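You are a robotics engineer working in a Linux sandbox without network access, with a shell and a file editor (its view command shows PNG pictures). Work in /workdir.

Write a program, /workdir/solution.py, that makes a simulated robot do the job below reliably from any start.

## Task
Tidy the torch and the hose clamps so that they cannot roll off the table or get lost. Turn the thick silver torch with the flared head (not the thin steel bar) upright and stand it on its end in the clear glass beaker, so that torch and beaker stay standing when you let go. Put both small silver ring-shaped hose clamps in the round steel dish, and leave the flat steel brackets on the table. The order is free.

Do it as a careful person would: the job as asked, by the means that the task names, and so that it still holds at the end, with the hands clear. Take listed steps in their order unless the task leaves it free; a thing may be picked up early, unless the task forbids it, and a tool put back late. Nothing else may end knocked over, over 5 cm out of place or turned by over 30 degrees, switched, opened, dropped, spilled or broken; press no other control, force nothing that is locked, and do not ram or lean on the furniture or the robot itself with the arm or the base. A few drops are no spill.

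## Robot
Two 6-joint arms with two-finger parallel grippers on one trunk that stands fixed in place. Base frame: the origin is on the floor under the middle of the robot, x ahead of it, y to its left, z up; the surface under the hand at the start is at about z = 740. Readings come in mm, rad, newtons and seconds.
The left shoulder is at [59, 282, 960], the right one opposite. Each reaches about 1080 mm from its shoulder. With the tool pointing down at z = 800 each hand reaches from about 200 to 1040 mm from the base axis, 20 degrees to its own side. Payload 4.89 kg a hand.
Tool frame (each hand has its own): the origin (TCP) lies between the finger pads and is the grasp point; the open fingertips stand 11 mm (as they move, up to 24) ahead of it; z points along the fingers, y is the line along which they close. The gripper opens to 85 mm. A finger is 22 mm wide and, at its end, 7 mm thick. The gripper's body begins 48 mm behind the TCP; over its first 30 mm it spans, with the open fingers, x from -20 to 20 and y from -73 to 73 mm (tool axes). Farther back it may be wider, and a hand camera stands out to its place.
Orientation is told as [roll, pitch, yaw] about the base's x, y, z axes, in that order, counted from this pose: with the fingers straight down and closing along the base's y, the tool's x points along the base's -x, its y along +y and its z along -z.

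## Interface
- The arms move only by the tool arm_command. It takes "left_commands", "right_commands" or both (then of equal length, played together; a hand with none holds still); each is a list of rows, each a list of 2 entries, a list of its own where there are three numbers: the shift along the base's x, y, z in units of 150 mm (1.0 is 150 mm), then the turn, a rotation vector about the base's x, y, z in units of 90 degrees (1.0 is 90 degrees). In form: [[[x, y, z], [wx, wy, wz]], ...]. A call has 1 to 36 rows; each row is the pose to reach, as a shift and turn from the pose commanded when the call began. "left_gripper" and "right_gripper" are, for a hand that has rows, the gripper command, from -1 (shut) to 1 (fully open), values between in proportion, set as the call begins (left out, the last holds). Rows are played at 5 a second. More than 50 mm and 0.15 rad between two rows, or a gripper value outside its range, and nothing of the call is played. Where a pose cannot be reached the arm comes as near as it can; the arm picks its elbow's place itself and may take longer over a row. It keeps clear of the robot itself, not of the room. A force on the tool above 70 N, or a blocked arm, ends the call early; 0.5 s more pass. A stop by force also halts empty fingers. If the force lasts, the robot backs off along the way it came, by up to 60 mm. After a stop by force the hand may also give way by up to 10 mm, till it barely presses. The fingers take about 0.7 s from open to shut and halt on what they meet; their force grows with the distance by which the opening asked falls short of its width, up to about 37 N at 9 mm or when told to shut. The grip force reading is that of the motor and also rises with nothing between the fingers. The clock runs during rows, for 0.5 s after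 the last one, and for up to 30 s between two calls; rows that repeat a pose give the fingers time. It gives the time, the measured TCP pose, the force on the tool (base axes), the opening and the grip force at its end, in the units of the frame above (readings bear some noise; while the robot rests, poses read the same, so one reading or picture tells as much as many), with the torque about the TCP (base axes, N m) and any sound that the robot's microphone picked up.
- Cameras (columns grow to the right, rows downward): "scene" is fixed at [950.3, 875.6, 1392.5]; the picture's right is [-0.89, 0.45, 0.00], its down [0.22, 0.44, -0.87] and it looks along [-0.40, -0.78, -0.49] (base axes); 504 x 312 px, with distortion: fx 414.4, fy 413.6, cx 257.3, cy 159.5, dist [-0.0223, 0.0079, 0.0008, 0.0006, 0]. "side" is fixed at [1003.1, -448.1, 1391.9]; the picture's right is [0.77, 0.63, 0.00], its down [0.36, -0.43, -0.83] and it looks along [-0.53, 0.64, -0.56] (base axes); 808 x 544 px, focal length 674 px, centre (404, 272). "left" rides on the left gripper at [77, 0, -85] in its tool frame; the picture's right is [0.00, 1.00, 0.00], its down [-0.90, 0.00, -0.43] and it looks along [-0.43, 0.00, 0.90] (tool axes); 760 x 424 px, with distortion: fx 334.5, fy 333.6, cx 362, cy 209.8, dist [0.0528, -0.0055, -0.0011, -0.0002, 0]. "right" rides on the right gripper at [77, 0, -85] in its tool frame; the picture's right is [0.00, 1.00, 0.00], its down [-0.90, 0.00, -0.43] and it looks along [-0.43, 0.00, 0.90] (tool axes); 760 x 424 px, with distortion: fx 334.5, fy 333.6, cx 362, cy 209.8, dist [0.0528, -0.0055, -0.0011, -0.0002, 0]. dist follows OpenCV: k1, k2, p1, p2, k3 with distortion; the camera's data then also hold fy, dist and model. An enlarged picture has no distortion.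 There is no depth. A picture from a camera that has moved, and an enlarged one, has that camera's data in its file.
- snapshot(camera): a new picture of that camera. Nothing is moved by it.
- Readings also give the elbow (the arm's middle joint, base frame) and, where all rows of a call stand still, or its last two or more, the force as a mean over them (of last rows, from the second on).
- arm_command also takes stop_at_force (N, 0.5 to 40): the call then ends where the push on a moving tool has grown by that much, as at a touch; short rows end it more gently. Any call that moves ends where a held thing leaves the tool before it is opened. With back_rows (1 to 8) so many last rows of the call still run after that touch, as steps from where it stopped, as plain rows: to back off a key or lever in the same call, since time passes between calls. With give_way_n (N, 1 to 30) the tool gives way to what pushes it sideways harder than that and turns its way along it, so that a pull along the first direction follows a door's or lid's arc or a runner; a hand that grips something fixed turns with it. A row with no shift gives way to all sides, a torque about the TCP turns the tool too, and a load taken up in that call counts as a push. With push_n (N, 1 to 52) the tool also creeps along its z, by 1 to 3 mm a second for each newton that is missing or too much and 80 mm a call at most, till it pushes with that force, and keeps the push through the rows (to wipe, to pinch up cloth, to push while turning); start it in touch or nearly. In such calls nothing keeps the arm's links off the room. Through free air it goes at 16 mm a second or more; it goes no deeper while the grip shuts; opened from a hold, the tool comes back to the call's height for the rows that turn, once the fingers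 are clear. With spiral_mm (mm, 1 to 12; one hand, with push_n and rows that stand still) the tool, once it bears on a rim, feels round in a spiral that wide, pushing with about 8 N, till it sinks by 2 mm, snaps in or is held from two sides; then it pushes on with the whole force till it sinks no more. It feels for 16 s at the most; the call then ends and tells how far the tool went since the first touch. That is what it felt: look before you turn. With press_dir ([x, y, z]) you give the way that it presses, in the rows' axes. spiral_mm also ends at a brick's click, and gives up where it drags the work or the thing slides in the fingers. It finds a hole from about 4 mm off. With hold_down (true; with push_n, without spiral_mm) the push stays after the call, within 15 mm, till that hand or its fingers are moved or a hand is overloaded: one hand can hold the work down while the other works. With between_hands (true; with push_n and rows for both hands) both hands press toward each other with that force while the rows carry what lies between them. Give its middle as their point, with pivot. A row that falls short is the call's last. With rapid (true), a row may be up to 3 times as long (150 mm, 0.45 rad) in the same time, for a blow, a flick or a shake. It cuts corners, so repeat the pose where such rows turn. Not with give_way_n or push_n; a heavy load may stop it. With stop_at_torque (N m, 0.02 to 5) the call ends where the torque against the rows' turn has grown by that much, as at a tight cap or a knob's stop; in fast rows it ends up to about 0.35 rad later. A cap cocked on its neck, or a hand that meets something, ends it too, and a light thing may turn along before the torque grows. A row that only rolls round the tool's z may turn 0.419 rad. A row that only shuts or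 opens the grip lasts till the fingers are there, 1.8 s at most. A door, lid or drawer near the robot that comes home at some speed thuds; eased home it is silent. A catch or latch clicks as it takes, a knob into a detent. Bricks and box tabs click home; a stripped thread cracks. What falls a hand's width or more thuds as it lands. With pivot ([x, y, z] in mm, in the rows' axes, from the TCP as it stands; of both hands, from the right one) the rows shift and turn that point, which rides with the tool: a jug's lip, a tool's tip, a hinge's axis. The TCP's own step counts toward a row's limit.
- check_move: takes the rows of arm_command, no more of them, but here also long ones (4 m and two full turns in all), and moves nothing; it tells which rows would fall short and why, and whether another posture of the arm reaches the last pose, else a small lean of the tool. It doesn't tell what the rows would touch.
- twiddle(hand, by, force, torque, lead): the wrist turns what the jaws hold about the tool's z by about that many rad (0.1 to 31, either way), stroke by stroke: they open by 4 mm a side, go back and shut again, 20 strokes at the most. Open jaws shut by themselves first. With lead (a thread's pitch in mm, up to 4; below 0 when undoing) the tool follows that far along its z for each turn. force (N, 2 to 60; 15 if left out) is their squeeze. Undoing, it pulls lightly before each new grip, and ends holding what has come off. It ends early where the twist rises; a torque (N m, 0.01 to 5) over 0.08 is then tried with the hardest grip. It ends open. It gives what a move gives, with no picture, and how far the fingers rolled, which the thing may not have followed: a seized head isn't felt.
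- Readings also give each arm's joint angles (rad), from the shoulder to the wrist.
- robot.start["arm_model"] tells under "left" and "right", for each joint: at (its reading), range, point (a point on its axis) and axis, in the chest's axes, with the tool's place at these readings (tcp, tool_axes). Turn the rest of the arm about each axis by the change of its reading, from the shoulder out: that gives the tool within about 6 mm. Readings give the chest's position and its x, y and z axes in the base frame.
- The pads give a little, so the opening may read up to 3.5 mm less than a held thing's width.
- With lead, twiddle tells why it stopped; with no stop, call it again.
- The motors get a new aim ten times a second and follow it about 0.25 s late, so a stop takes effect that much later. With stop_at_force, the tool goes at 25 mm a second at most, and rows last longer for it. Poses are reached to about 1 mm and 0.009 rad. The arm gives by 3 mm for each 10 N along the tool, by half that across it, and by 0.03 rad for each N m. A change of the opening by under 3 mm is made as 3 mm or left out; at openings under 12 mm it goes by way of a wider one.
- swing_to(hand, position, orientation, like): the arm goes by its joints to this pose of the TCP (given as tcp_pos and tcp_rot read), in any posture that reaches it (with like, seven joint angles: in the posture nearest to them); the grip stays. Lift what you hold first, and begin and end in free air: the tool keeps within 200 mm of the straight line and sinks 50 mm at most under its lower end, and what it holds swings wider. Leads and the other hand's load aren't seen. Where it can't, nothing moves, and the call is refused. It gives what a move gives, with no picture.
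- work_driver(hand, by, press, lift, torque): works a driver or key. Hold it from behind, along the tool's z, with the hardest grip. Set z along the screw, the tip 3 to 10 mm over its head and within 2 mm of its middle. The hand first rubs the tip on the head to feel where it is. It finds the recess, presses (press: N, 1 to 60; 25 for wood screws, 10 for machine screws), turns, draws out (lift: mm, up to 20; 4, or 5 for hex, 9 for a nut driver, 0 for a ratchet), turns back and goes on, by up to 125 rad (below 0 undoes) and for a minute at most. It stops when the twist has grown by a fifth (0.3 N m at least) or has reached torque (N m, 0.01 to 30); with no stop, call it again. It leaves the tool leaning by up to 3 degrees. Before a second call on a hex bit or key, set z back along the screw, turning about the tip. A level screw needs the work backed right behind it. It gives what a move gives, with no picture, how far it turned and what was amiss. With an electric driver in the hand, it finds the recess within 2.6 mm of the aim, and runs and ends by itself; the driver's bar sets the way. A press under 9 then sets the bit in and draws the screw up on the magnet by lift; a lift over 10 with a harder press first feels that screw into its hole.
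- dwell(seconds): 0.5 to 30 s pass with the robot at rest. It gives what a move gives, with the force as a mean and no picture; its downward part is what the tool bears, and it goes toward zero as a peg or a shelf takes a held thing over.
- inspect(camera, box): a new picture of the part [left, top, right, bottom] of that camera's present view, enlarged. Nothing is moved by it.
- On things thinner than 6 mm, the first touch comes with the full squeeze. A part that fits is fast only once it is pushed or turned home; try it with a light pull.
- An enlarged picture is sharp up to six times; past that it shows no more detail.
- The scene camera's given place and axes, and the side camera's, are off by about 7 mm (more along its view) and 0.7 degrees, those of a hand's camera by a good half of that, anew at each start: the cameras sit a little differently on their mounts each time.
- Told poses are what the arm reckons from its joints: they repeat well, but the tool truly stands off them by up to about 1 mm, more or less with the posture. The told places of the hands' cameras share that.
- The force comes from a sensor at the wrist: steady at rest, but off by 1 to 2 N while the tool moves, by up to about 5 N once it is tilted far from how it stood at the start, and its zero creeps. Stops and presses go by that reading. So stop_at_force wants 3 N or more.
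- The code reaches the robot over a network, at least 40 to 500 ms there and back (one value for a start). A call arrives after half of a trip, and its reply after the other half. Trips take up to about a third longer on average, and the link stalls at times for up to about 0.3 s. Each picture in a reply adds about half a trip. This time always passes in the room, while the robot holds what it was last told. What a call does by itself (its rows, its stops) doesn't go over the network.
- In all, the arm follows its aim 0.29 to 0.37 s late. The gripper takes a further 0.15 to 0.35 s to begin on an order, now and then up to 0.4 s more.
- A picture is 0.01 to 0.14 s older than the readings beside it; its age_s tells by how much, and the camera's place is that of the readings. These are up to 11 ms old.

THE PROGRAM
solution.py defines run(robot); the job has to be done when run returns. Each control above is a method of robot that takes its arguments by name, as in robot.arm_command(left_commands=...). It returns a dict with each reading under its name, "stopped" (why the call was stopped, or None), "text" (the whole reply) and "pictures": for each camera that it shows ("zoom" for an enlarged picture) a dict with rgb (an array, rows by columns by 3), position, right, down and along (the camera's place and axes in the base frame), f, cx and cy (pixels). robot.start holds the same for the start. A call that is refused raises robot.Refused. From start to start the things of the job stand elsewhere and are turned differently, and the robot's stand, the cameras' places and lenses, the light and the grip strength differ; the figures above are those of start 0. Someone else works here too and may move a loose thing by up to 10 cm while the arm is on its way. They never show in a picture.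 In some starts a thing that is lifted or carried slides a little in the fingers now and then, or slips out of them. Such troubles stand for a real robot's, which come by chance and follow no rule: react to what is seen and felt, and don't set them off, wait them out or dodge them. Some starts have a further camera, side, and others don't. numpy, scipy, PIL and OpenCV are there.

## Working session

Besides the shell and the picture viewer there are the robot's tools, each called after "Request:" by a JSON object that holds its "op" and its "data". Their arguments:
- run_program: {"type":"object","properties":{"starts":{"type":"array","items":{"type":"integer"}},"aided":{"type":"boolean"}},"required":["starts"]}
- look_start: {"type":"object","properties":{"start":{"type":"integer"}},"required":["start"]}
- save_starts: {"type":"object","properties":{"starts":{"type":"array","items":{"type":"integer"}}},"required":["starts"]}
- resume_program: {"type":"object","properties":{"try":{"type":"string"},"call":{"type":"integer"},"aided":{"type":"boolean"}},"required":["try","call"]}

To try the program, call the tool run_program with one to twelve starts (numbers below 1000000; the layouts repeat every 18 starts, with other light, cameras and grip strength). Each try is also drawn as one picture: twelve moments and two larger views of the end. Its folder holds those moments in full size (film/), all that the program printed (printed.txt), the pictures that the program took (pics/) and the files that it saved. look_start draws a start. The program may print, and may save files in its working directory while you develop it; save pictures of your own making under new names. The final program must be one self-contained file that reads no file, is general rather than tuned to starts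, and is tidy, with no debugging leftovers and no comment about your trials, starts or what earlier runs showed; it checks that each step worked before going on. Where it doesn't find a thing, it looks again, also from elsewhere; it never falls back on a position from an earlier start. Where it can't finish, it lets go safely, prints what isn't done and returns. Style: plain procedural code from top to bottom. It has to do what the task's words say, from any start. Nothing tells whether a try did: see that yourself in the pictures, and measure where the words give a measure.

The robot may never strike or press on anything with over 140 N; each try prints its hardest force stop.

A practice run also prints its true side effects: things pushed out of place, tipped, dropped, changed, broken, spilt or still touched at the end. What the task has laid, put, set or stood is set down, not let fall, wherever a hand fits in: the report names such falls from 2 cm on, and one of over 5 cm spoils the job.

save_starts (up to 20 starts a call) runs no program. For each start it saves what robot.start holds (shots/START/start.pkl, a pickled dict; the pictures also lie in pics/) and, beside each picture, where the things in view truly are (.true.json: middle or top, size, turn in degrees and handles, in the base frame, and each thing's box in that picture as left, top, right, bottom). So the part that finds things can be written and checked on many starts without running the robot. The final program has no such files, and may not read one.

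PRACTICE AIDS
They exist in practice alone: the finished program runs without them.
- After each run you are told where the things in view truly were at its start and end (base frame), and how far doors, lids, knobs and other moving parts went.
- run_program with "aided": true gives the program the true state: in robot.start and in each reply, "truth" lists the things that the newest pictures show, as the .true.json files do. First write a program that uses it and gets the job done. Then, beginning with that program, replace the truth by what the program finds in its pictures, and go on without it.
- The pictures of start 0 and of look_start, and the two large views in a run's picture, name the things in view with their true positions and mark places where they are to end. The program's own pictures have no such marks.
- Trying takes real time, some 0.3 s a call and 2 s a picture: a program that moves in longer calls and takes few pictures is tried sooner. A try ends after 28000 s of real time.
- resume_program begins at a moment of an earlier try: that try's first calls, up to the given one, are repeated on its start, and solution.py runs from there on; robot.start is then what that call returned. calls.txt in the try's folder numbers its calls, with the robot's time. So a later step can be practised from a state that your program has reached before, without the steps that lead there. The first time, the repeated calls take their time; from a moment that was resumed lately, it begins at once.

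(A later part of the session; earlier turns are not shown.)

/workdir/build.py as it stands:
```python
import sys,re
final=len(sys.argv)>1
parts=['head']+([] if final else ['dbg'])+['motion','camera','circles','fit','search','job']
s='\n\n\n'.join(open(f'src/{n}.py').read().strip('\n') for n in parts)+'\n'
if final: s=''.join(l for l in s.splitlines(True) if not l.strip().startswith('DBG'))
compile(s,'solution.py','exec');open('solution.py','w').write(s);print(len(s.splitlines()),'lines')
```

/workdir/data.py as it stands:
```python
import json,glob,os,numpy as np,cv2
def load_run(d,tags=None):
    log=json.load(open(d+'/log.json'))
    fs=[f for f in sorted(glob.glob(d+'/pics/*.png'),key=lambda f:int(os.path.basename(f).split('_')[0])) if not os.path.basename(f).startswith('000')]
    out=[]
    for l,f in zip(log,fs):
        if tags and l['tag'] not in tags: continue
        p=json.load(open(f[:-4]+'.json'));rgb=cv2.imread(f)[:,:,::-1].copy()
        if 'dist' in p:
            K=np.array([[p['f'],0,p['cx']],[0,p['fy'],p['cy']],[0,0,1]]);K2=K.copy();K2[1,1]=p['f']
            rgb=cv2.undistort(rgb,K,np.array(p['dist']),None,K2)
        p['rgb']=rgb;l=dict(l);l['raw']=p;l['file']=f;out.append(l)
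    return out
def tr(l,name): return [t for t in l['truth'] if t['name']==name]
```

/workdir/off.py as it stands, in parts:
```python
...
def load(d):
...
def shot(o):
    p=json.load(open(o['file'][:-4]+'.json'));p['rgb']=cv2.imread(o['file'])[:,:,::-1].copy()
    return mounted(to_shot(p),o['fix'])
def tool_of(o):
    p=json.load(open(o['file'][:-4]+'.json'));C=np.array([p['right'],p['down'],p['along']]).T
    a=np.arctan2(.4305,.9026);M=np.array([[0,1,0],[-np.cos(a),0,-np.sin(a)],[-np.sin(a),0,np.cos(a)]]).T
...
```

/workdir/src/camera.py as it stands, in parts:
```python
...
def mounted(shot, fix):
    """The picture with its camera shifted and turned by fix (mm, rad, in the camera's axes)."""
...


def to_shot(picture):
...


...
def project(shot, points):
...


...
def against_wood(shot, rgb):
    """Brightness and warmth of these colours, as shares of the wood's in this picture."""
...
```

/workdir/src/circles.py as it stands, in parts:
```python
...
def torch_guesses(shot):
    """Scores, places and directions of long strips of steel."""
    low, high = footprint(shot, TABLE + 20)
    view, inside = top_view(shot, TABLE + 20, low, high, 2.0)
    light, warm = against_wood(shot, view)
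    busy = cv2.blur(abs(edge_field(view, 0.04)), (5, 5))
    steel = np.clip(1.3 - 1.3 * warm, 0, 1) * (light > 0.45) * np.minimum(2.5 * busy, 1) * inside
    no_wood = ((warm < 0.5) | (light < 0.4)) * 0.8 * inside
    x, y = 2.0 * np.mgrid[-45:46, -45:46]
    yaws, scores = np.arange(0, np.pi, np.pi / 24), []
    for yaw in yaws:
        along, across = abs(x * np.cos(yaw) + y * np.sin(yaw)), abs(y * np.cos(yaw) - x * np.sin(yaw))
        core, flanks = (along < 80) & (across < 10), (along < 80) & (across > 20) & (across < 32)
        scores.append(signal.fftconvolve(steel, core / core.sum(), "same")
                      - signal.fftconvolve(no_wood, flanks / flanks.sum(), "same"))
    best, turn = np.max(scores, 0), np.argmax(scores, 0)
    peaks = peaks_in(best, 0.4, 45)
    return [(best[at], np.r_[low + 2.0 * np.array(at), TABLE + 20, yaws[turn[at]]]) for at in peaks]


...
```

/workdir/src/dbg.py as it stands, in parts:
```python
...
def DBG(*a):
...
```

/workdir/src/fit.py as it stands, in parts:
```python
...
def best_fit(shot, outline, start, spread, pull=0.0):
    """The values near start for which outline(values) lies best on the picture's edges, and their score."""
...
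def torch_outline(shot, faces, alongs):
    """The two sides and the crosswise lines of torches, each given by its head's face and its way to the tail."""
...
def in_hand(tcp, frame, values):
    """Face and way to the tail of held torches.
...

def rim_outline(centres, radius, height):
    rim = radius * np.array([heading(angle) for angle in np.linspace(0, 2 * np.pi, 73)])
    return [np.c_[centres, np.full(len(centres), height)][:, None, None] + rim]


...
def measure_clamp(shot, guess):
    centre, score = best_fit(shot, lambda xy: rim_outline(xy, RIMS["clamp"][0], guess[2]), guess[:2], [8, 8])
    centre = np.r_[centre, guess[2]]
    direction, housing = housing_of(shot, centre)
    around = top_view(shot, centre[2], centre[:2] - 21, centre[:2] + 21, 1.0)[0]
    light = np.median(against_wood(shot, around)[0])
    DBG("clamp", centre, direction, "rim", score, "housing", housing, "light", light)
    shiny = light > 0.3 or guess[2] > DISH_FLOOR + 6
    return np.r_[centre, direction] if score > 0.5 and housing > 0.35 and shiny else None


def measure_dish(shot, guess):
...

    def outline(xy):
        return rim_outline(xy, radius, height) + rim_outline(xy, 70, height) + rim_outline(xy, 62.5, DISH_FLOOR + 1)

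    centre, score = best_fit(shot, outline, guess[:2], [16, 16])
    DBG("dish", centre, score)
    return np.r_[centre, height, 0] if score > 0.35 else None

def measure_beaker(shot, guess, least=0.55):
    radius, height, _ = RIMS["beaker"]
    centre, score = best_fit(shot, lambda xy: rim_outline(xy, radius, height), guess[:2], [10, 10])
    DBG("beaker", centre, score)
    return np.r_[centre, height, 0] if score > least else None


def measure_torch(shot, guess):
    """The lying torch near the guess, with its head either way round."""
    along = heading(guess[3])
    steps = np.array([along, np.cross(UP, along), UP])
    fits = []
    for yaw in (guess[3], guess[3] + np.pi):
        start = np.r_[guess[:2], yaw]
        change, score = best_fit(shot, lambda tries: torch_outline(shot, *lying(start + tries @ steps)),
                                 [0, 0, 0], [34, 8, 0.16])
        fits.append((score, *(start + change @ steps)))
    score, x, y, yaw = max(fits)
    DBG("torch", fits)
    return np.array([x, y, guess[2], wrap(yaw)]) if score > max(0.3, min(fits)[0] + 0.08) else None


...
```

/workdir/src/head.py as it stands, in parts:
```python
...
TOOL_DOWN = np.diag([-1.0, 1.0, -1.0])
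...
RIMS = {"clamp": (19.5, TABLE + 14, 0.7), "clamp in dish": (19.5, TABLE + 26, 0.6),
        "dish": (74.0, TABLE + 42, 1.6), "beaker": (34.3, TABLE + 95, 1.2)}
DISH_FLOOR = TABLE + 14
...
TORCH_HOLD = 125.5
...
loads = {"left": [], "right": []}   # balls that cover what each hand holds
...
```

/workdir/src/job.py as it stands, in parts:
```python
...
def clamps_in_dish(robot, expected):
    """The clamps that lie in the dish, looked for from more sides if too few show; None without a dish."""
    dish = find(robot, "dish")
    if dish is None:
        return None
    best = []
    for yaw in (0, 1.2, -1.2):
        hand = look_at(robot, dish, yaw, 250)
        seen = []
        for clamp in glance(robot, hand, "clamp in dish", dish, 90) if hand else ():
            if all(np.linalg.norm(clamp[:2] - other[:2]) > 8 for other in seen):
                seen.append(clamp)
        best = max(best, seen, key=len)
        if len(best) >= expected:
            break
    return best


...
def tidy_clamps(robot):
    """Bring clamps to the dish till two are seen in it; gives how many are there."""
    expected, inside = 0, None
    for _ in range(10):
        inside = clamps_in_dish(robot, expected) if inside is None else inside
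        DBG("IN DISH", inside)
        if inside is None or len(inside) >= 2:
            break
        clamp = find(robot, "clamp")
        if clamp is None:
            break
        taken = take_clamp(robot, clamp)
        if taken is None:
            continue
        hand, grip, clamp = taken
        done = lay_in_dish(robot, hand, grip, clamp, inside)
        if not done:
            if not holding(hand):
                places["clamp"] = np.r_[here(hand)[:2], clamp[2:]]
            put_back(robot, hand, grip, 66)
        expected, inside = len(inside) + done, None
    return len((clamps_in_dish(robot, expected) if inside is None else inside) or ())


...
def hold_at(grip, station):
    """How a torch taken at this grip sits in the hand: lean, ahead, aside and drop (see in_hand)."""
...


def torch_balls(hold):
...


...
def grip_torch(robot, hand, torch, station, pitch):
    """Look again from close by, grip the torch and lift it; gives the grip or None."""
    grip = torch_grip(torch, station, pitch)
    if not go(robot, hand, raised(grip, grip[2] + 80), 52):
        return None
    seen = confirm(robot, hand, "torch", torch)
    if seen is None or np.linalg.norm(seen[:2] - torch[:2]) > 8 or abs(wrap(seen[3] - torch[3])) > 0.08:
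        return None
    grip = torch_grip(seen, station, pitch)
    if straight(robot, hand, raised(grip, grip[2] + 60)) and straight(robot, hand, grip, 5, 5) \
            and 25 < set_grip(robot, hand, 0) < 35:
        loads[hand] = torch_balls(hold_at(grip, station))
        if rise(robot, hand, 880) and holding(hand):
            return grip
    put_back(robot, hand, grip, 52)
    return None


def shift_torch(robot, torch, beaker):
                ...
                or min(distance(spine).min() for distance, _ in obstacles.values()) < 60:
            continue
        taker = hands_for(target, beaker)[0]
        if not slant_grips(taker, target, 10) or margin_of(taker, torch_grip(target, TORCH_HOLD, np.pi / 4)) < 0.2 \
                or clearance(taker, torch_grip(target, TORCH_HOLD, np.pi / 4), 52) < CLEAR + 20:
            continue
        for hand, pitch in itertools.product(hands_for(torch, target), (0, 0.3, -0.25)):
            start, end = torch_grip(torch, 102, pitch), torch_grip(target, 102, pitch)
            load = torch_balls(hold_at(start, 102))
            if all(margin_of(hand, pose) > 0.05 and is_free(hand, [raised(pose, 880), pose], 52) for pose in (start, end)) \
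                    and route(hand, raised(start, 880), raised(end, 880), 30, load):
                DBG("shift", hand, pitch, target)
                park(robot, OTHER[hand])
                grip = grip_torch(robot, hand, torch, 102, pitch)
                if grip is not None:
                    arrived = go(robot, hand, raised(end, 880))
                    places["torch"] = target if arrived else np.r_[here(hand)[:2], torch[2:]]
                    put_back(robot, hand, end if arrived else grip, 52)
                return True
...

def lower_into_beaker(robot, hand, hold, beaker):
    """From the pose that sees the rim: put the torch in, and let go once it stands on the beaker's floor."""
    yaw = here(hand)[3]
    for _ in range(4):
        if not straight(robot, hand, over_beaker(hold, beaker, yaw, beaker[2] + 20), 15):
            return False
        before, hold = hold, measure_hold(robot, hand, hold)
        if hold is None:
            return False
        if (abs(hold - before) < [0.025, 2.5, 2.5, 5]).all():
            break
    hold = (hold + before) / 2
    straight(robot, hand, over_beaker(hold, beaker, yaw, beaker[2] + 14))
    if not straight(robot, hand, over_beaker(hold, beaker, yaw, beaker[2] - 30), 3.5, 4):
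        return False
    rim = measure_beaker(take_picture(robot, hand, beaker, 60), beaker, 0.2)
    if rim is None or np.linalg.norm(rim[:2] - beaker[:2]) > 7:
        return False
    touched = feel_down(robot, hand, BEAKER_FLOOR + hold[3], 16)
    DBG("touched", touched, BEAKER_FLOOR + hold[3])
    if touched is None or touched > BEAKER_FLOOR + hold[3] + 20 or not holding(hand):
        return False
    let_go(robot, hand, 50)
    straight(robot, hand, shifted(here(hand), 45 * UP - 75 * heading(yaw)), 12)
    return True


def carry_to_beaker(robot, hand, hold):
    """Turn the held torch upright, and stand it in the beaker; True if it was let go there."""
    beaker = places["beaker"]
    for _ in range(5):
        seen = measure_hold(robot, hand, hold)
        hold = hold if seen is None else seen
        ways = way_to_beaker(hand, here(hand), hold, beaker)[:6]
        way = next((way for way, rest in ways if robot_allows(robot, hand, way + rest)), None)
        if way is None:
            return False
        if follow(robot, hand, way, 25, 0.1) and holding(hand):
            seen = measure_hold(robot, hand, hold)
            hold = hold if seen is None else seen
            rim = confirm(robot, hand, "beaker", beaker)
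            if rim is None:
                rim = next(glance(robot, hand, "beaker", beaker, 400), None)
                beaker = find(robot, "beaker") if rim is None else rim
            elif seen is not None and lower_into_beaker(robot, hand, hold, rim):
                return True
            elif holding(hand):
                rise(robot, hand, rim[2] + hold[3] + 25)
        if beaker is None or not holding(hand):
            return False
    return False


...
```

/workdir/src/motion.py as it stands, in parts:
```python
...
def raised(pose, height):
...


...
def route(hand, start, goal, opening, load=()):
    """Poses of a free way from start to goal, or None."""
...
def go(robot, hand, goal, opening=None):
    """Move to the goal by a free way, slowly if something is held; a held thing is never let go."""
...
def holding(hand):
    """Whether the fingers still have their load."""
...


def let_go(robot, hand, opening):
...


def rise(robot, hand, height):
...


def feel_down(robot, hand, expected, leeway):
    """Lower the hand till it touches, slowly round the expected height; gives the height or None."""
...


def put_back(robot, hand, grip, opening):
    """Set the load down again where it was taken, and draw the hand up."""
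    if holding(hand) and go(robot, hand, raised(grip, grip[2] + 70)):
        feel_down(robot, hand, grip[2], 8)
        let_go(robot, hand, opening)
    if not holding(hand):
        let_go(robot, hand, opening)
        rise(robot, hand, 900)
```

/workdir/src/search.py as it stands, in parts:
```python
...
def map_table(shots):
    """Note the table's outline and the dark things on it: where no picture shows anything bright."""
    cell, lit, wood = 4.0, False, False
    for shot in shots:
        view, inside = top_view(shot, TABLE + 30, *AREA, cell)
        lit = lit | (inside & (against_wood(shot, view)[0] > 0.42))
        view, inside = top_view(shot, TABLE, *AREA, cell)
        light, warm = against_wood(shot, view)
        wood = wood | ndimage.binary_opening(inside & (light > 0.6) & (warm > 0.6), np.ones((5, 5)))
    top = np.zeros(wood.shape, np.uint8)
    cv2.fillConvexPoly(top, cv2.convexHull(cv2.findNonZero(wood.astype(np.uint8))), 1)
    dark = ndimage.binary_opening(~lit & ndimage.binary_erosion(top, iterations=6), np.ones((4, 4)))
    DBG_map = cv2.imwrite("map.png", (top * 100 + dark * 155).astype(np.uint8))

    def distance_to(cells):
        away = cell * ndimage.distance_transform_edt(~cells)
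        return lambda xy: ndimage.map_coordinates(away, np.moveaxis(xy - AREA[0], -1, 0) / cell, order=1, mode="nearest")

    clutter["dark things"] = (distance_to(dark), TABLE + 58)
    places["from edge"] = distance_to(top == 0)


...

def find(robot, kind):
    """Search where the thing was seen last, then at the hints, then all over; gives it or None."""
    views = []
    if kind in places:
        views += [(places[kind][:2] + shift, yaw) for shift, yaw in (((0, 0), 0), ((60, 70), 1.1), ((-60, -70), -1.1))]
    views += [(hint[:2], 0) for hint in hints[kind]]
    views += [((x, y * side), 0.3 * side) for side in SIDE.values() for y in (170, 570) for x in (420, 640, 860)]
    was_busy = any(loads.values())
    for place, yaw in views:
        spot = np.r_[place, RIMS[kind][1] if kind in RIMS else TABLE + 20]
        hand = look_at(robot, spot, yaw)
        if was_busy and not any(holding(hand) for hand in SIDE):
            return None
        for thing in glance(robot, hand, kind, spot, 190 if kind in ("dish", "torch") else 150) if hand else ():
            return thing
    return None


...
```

View /workdir/v/a.png

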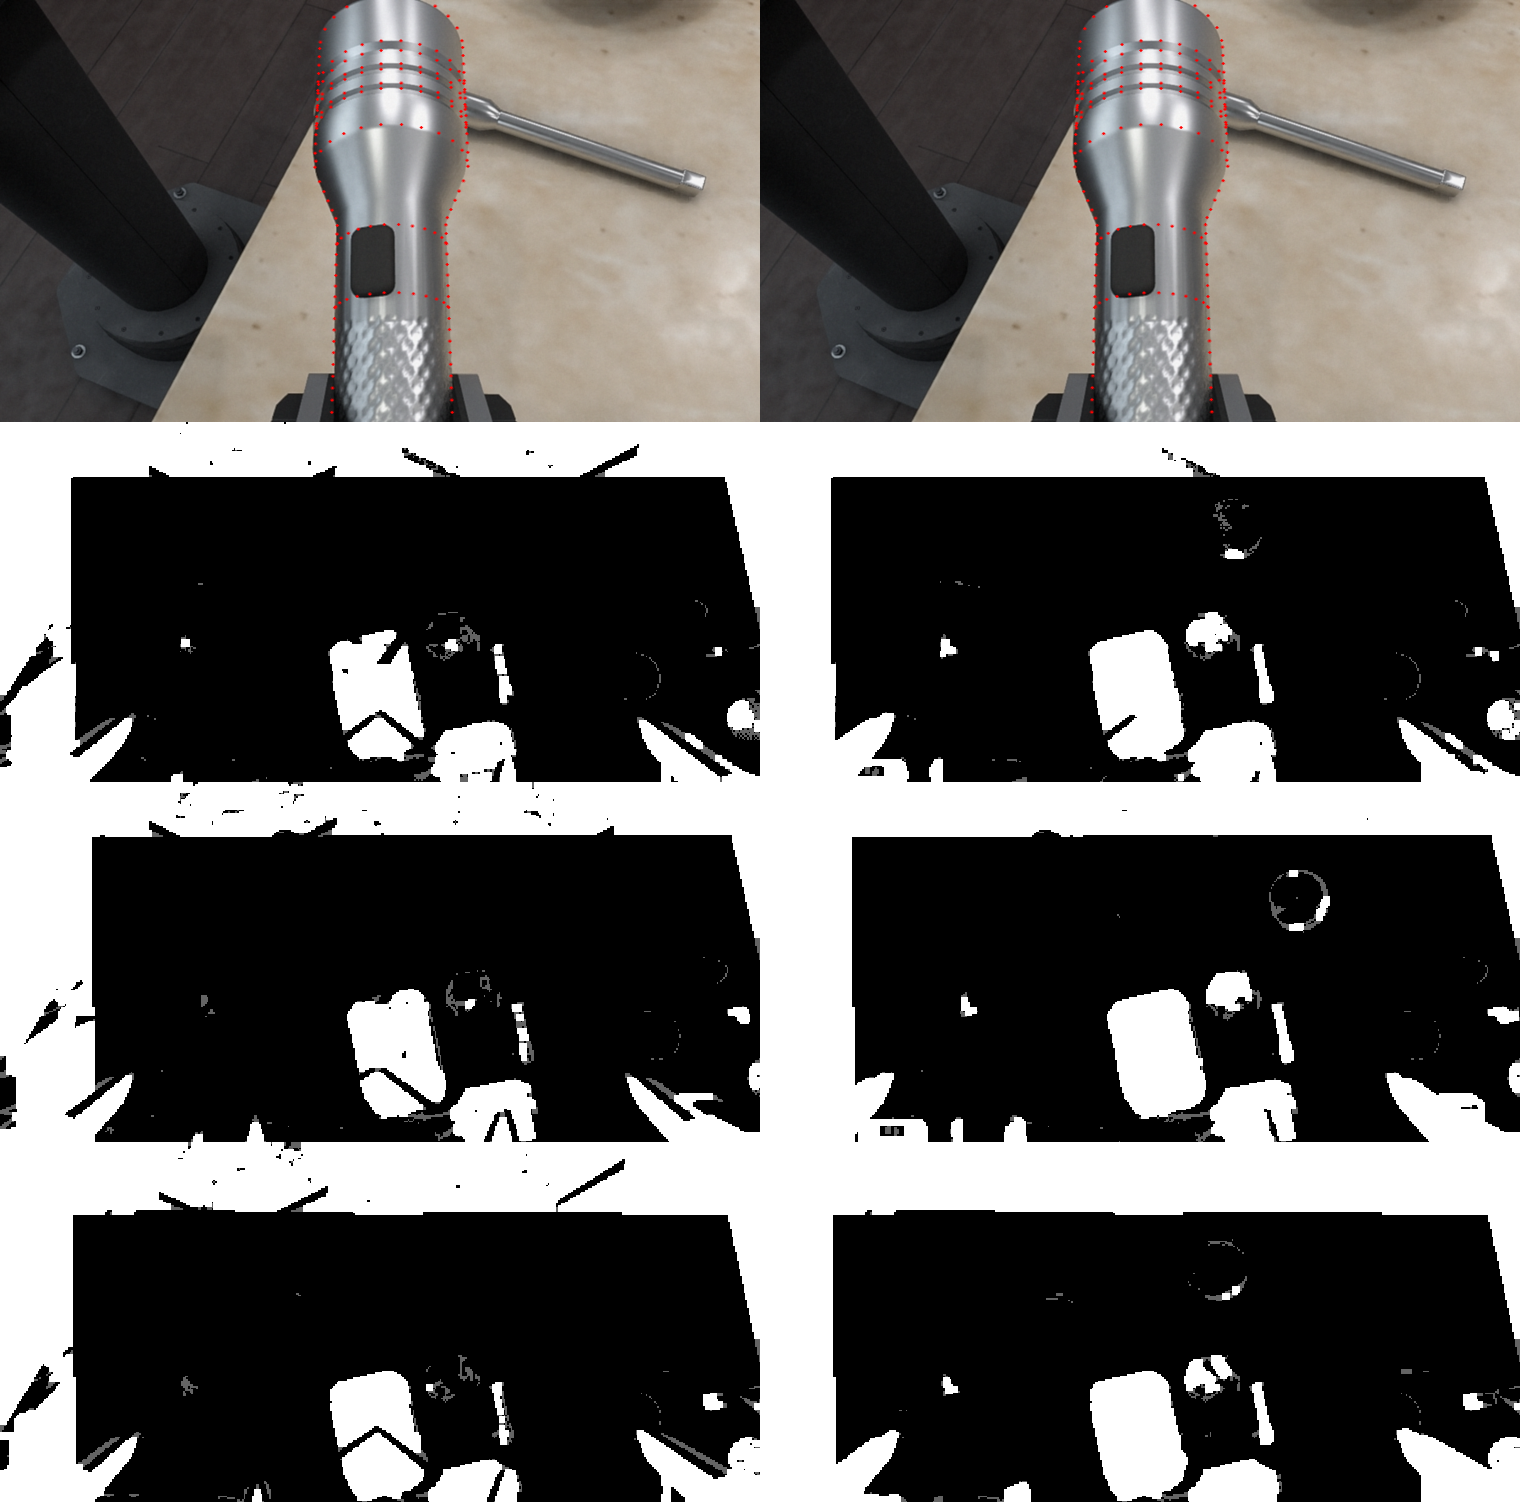

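```bash
cd /workdir; cat > t_b.py <<'E'
from off import *
import pickle
from data import load_run
items=[]
for d in('005_start1','005_start2','005_start4'):
    for o in load(d):
        if any(' hold ' in a for a in o['after']): items.append((d[-2:]+str(o['n']),shot(o),*tool_of(o)))
cal=pickle.load(open('cal.pkl','rb'))
for d in ['runs/004_start%d'%i for i in (1,3,4,5,6)]:
    for l in load_run(d,['held1','held4']):
        items.append((d[-2:]+l['tag'],mounted(to_shot(l['raw']),cal[d,l['hand']]),np.array(l['pos']),Rotation.from_euler('xyz',l['rot']).as_matrix()@TOOL_DOWN))
P=np.array([-np.pi/4-.055,9.8,0,125.5])
for name,s,tcp,fr in items:
    out=lambda v:torch_outline(s,*in_hand(tcp,fr,v));t0=time.time()
    F=[best_fit(s,out,P+[dl,0,0,0],[.06,4,2,14],.003) for dl in np.arange(-.2,.71,.1)]
    print(name,' '.join('%3d/%3d:%2d'%(np.degrees(b[0]-P[0]).round(),b[3],sc*100) for b,sc in F),round(time.time()-t0,1))
E
python t_b.py
```

```text
t140  -7/125:20  -1/126:43   0/126:44   1/126:43  10/131:35  14/137:32  17/140:28  28/153:20  39/138:19  40/144:21 1.7
t141  -8/118:24  -1/124:48   0/125:48   0/124:48   3/126:43  15/148:37  17/142:28  32/136:19  38/134:20  42/130:21 1.7
t143  -7/120:27  -2/124:44   0/126:47   0/126:47   7/130:37  14/141:31  22/145:26  32/138:18  37/140:21  38/139:20 1.7
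t248  -8/124:20  -1/125:46   0/125:47   1/126:45   8/135:29  13/143:29  20/140:20  34/133:15  38/141:23  39/140:23 1.7
t249  -8/119:24  -2/125:46  -1/126:46   0/126:44   8/136:35  13/139:32  20/140:23  33/138:20  38/139:22  38/138:22 1.7
t251  -7/119:25  -2/125:45  -1/126:49  -1/126:49   8/137:33  12/131:32  19/140:23  33/132:20  37/143:23  39/142:24 1.8
t445  -8/159:20  -1/125:45   0/125:46   9/138:37  12/138:38  13/138:38  21/139:25  20/151:38  38/133:23  41/133:24 1.8
t446  -8/120:29  -1/123:46  -1/123:46   0/123:45   7/130:31  14/142:27  21/141:21  34/126:18  40/137:21  40/136:21 1.7
t448  -8/119:26  -2/123:46  -1/123:46   1/122:45   9/133:32  13/140:29  20/138:23  24/143:22  38/136:24  40/136:25 1.8
t1held1  -5/120:20  -1/125:44   0/125:44   1/125:43  11/131:34  15/141:32  17/142:25  21/154:29  39/144:19  41/138:22 1.8
t1held4  -6/123:30  -1/124:48   0/125:49   3/126:43  10/131:37  14/136:36  19/142:30  20/150:33  38/137:23  42/144:25 1.7
t3held1  -7/123:18  -1/124:42   0/124:44   0/124:43   8/141:31  14/145:31  19/142:20  33/135:17  39/136:24  41/140:26 1.7
t3held4  -8/121:24  -1/124:46  -1/123:46   1/124:44   5/125:35  13/139:28  20/145:19  33/142:22  36/133:22  39/131:23 1.7
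t4held1  -7/124:17  -1/125:38   2/129:54   2/129:54   5/127:46  14/137:36  20/141:26  33/138:18  38/137:23  39/138:23 1.7
t4held4  -7/121:20  -1/123:39   3/126:49   3/126:49   7/127:40  14/137:29  19/141:23  19/144:28  37/141:24  42/140:25 1.7
t5held1  -7/125:23  -1/125:44   0/124:44   1/124:42   6/128:33  13/147:28  19/141:19  34/134:18  37/142:21  42/139:21 1.8
t5held4  -7/124:30  -1/125:50  -1/125:50   0/125:48   8/129:33  13/143:23  19/140:15  33/127:18  39/143:21  40/136:19 1.7
t6held1  -7/126:21  -1/127:45   0/127:46   0/127:45   8/134:33  13/143:32  19/142:25  32/136:18  38/141:24  42/144:27 1.7
t6held4  -7/124:25  -1/125:52  -1/125:52  -1/125:52   3/127:44  14/140:40  18/137:32  18/143:39  38/137:23  41/132:24 1.7
```

```bash
cd /workdir; cat > ed.py <<'E'
def sub(name,*pairs):
    p=f'/workdir/src/{name}.py';s=open(p).read()
    for a,b in zip(pairs[::2],pairs[1::2]):
        assert s.count(a)==1,(name,s.count(a),a)
        s=s.replace(a,b)
    open(p,'w').write(s)
def between(name,a,b,new):
    p=f'/workdir/src/{name}.py';s=open(p).read()
    i=s.index(a);j=s.index(b,i) if b else len(s)
    open(p,'w').write(s[:i]+new+s[j:])
E
python - <<'E'
from ed import *
sub('search','''        lit = lit | (inside & (against_wood(shot, view)[0] > 0.42))
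''','''        light, warm = against_wood(shot, view)
        lit = lit | (inside & (light > np.where(warm > 0.45, 0.42, 0.8)))
''','def find(robot, kind):','def find(robot, kind, ignore=()):',
'''if hand else ():
            return thing
''','''if hand else ():
            if all(np.linalg.norm(thing[:2] - other[:2]) > 10 for other in ignore):
                return thing
''')
sub('fit','''def rim_outline''','''def fit_rims(shot, rims, guess, spread):
    """The common centre of level circles (radius, height), and its score over their part in the picture."""
    def outline(centres):
        return [curves for radius, height in rims for curves in rim_outline(centres, radius, height)]

    centre, score = best_fit(shot, outline, guess[:2], [spread, spread])
    pixels = project(shot, outline(centre[None]))
    shown = ((pixels > 0) & (pixels < shot["rgb"].shape[1::-1])).all(-1).mean()
    return centre, score / max(shown, 0.6)


def rim_outline''',
'''    centre, score = best_fit(shot, lambda xy: rim_outline(xy, RIMS["clamp"][0], guess[2]), guess[:2], [8, 8])
''','''    centre, score = fit_rims(shot, [(RIMS["clamp"][0], guess[2])], guess, 8)
''','score > 0.5 and housing','score > 0.55 and housing',
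'''
    def outline(xy):
        return rim_outline(xy, radius, height) + rim_outline(xy, 70, height) + rim_outline(xy, 62.5, DISH_FLOOR + 1)

    centre, score = best_fit(shot, outline, guess[:2], [16, 16])
''','''    centre, score = fit_rims(shot, [(radius, height), (70, height), (62.5, DISH_FLOOR + 1)], guess, 16)
''','best_fit(shot, lambda xy: rim_outline(xy, radius, height), guess[:2], [10, 10])','fit_rims(shot, [(radius, height)], guess, 10)')
between('motion','def put_back',None,'''def put_back(robot, hand, grip, opening):
    """Set the load, if there is one, down again at the grip's pose; then open the hand and draw it up."""
    for _ in range(2):
        if not holding(hand) or go(robot, hand, raised(grip, grip[2] + 70)):
            break
        rise(robot, hand, 1020 if holding(hand) else 0)
    for _ in range(3):
        if not holding(hand) or (feel_down(robot, hand, grip[2], 10) or 0) < grip[2] + 15:
            break
    let_go(robot, hand, opening)
    rise(robot, hand, 900)
''')
between('job','    fits = []\n    for sag','def lower_into','''    fits = [best_fit(shot, outline, hold + [sag, 0, 0, 0], [0.06, 4, 2, 14], 0.003) for sag in np.arange(-0.2, 0.65, 0.1)]
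    best, score = max(fits, key=lambda fit: fit[1] - 0.1 * abs(fit[0][0] - hold[0]))
    DBG("hold", best * [57.3, 1, 1, 1], score, [round(float(f[1]), 2) for f in fits])
    if score < 0.3:
        return None
    loads[hand] = torch_balls(best)
    return best


''')
sub('job','other[:2]) > 8 for other in seen','other[:2]) > 14 for other in seen','beaker, 60), beaker, 0.2)','beaker, 60), beaker, 0.3)',
'''        hold = hold if seen is None else seen
        ways =''','''        hold = hold if seen is None else seen
        if hold[3] < TORCH_HOLD - 12 or (seen is None and attempt == 0):
            return False
        ways =''','''    for _ in range(5):
        seen = measure_hold''','''    for attempt in range(5):
        seen = measure_hold''',
'raised(grip, grip[2] + 80), 52)','raised(grip, grip[2] + (80 if pitch > 0.6 else 125)), 52)',
'''            load = torch_balls(hold_at(start, 102))
''','''            way = route(hand, raised(start, 880), raised(end, 880), 30, torch_balls(hold_at(start, 102)))
''','''                    and route(hand, raised(start, 880), raised(end, 880), 30, load):''','''                    and way and abs(way[-1][3] - start[3]) <= np.pi:''',
'''    expected, inside = 0, None
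''','''    expected, inside, tried = 0, None, []
''','''        clamp = find(robot, "clamp")
        if clamp is None:
            break
''','''        hopeless = [a for a in tried if sum(np.linalg.norm(a[:2] - b[:2]) < 5 for b in tried) >= 4]
        clamp = find(robot, "clamp", hopeless)
        if clamp is None:
            break
        tried.append(clamp)
''','for _ in range(10):','for _ in range(12):')
E
python build.py
```

```text
1209 lines
```

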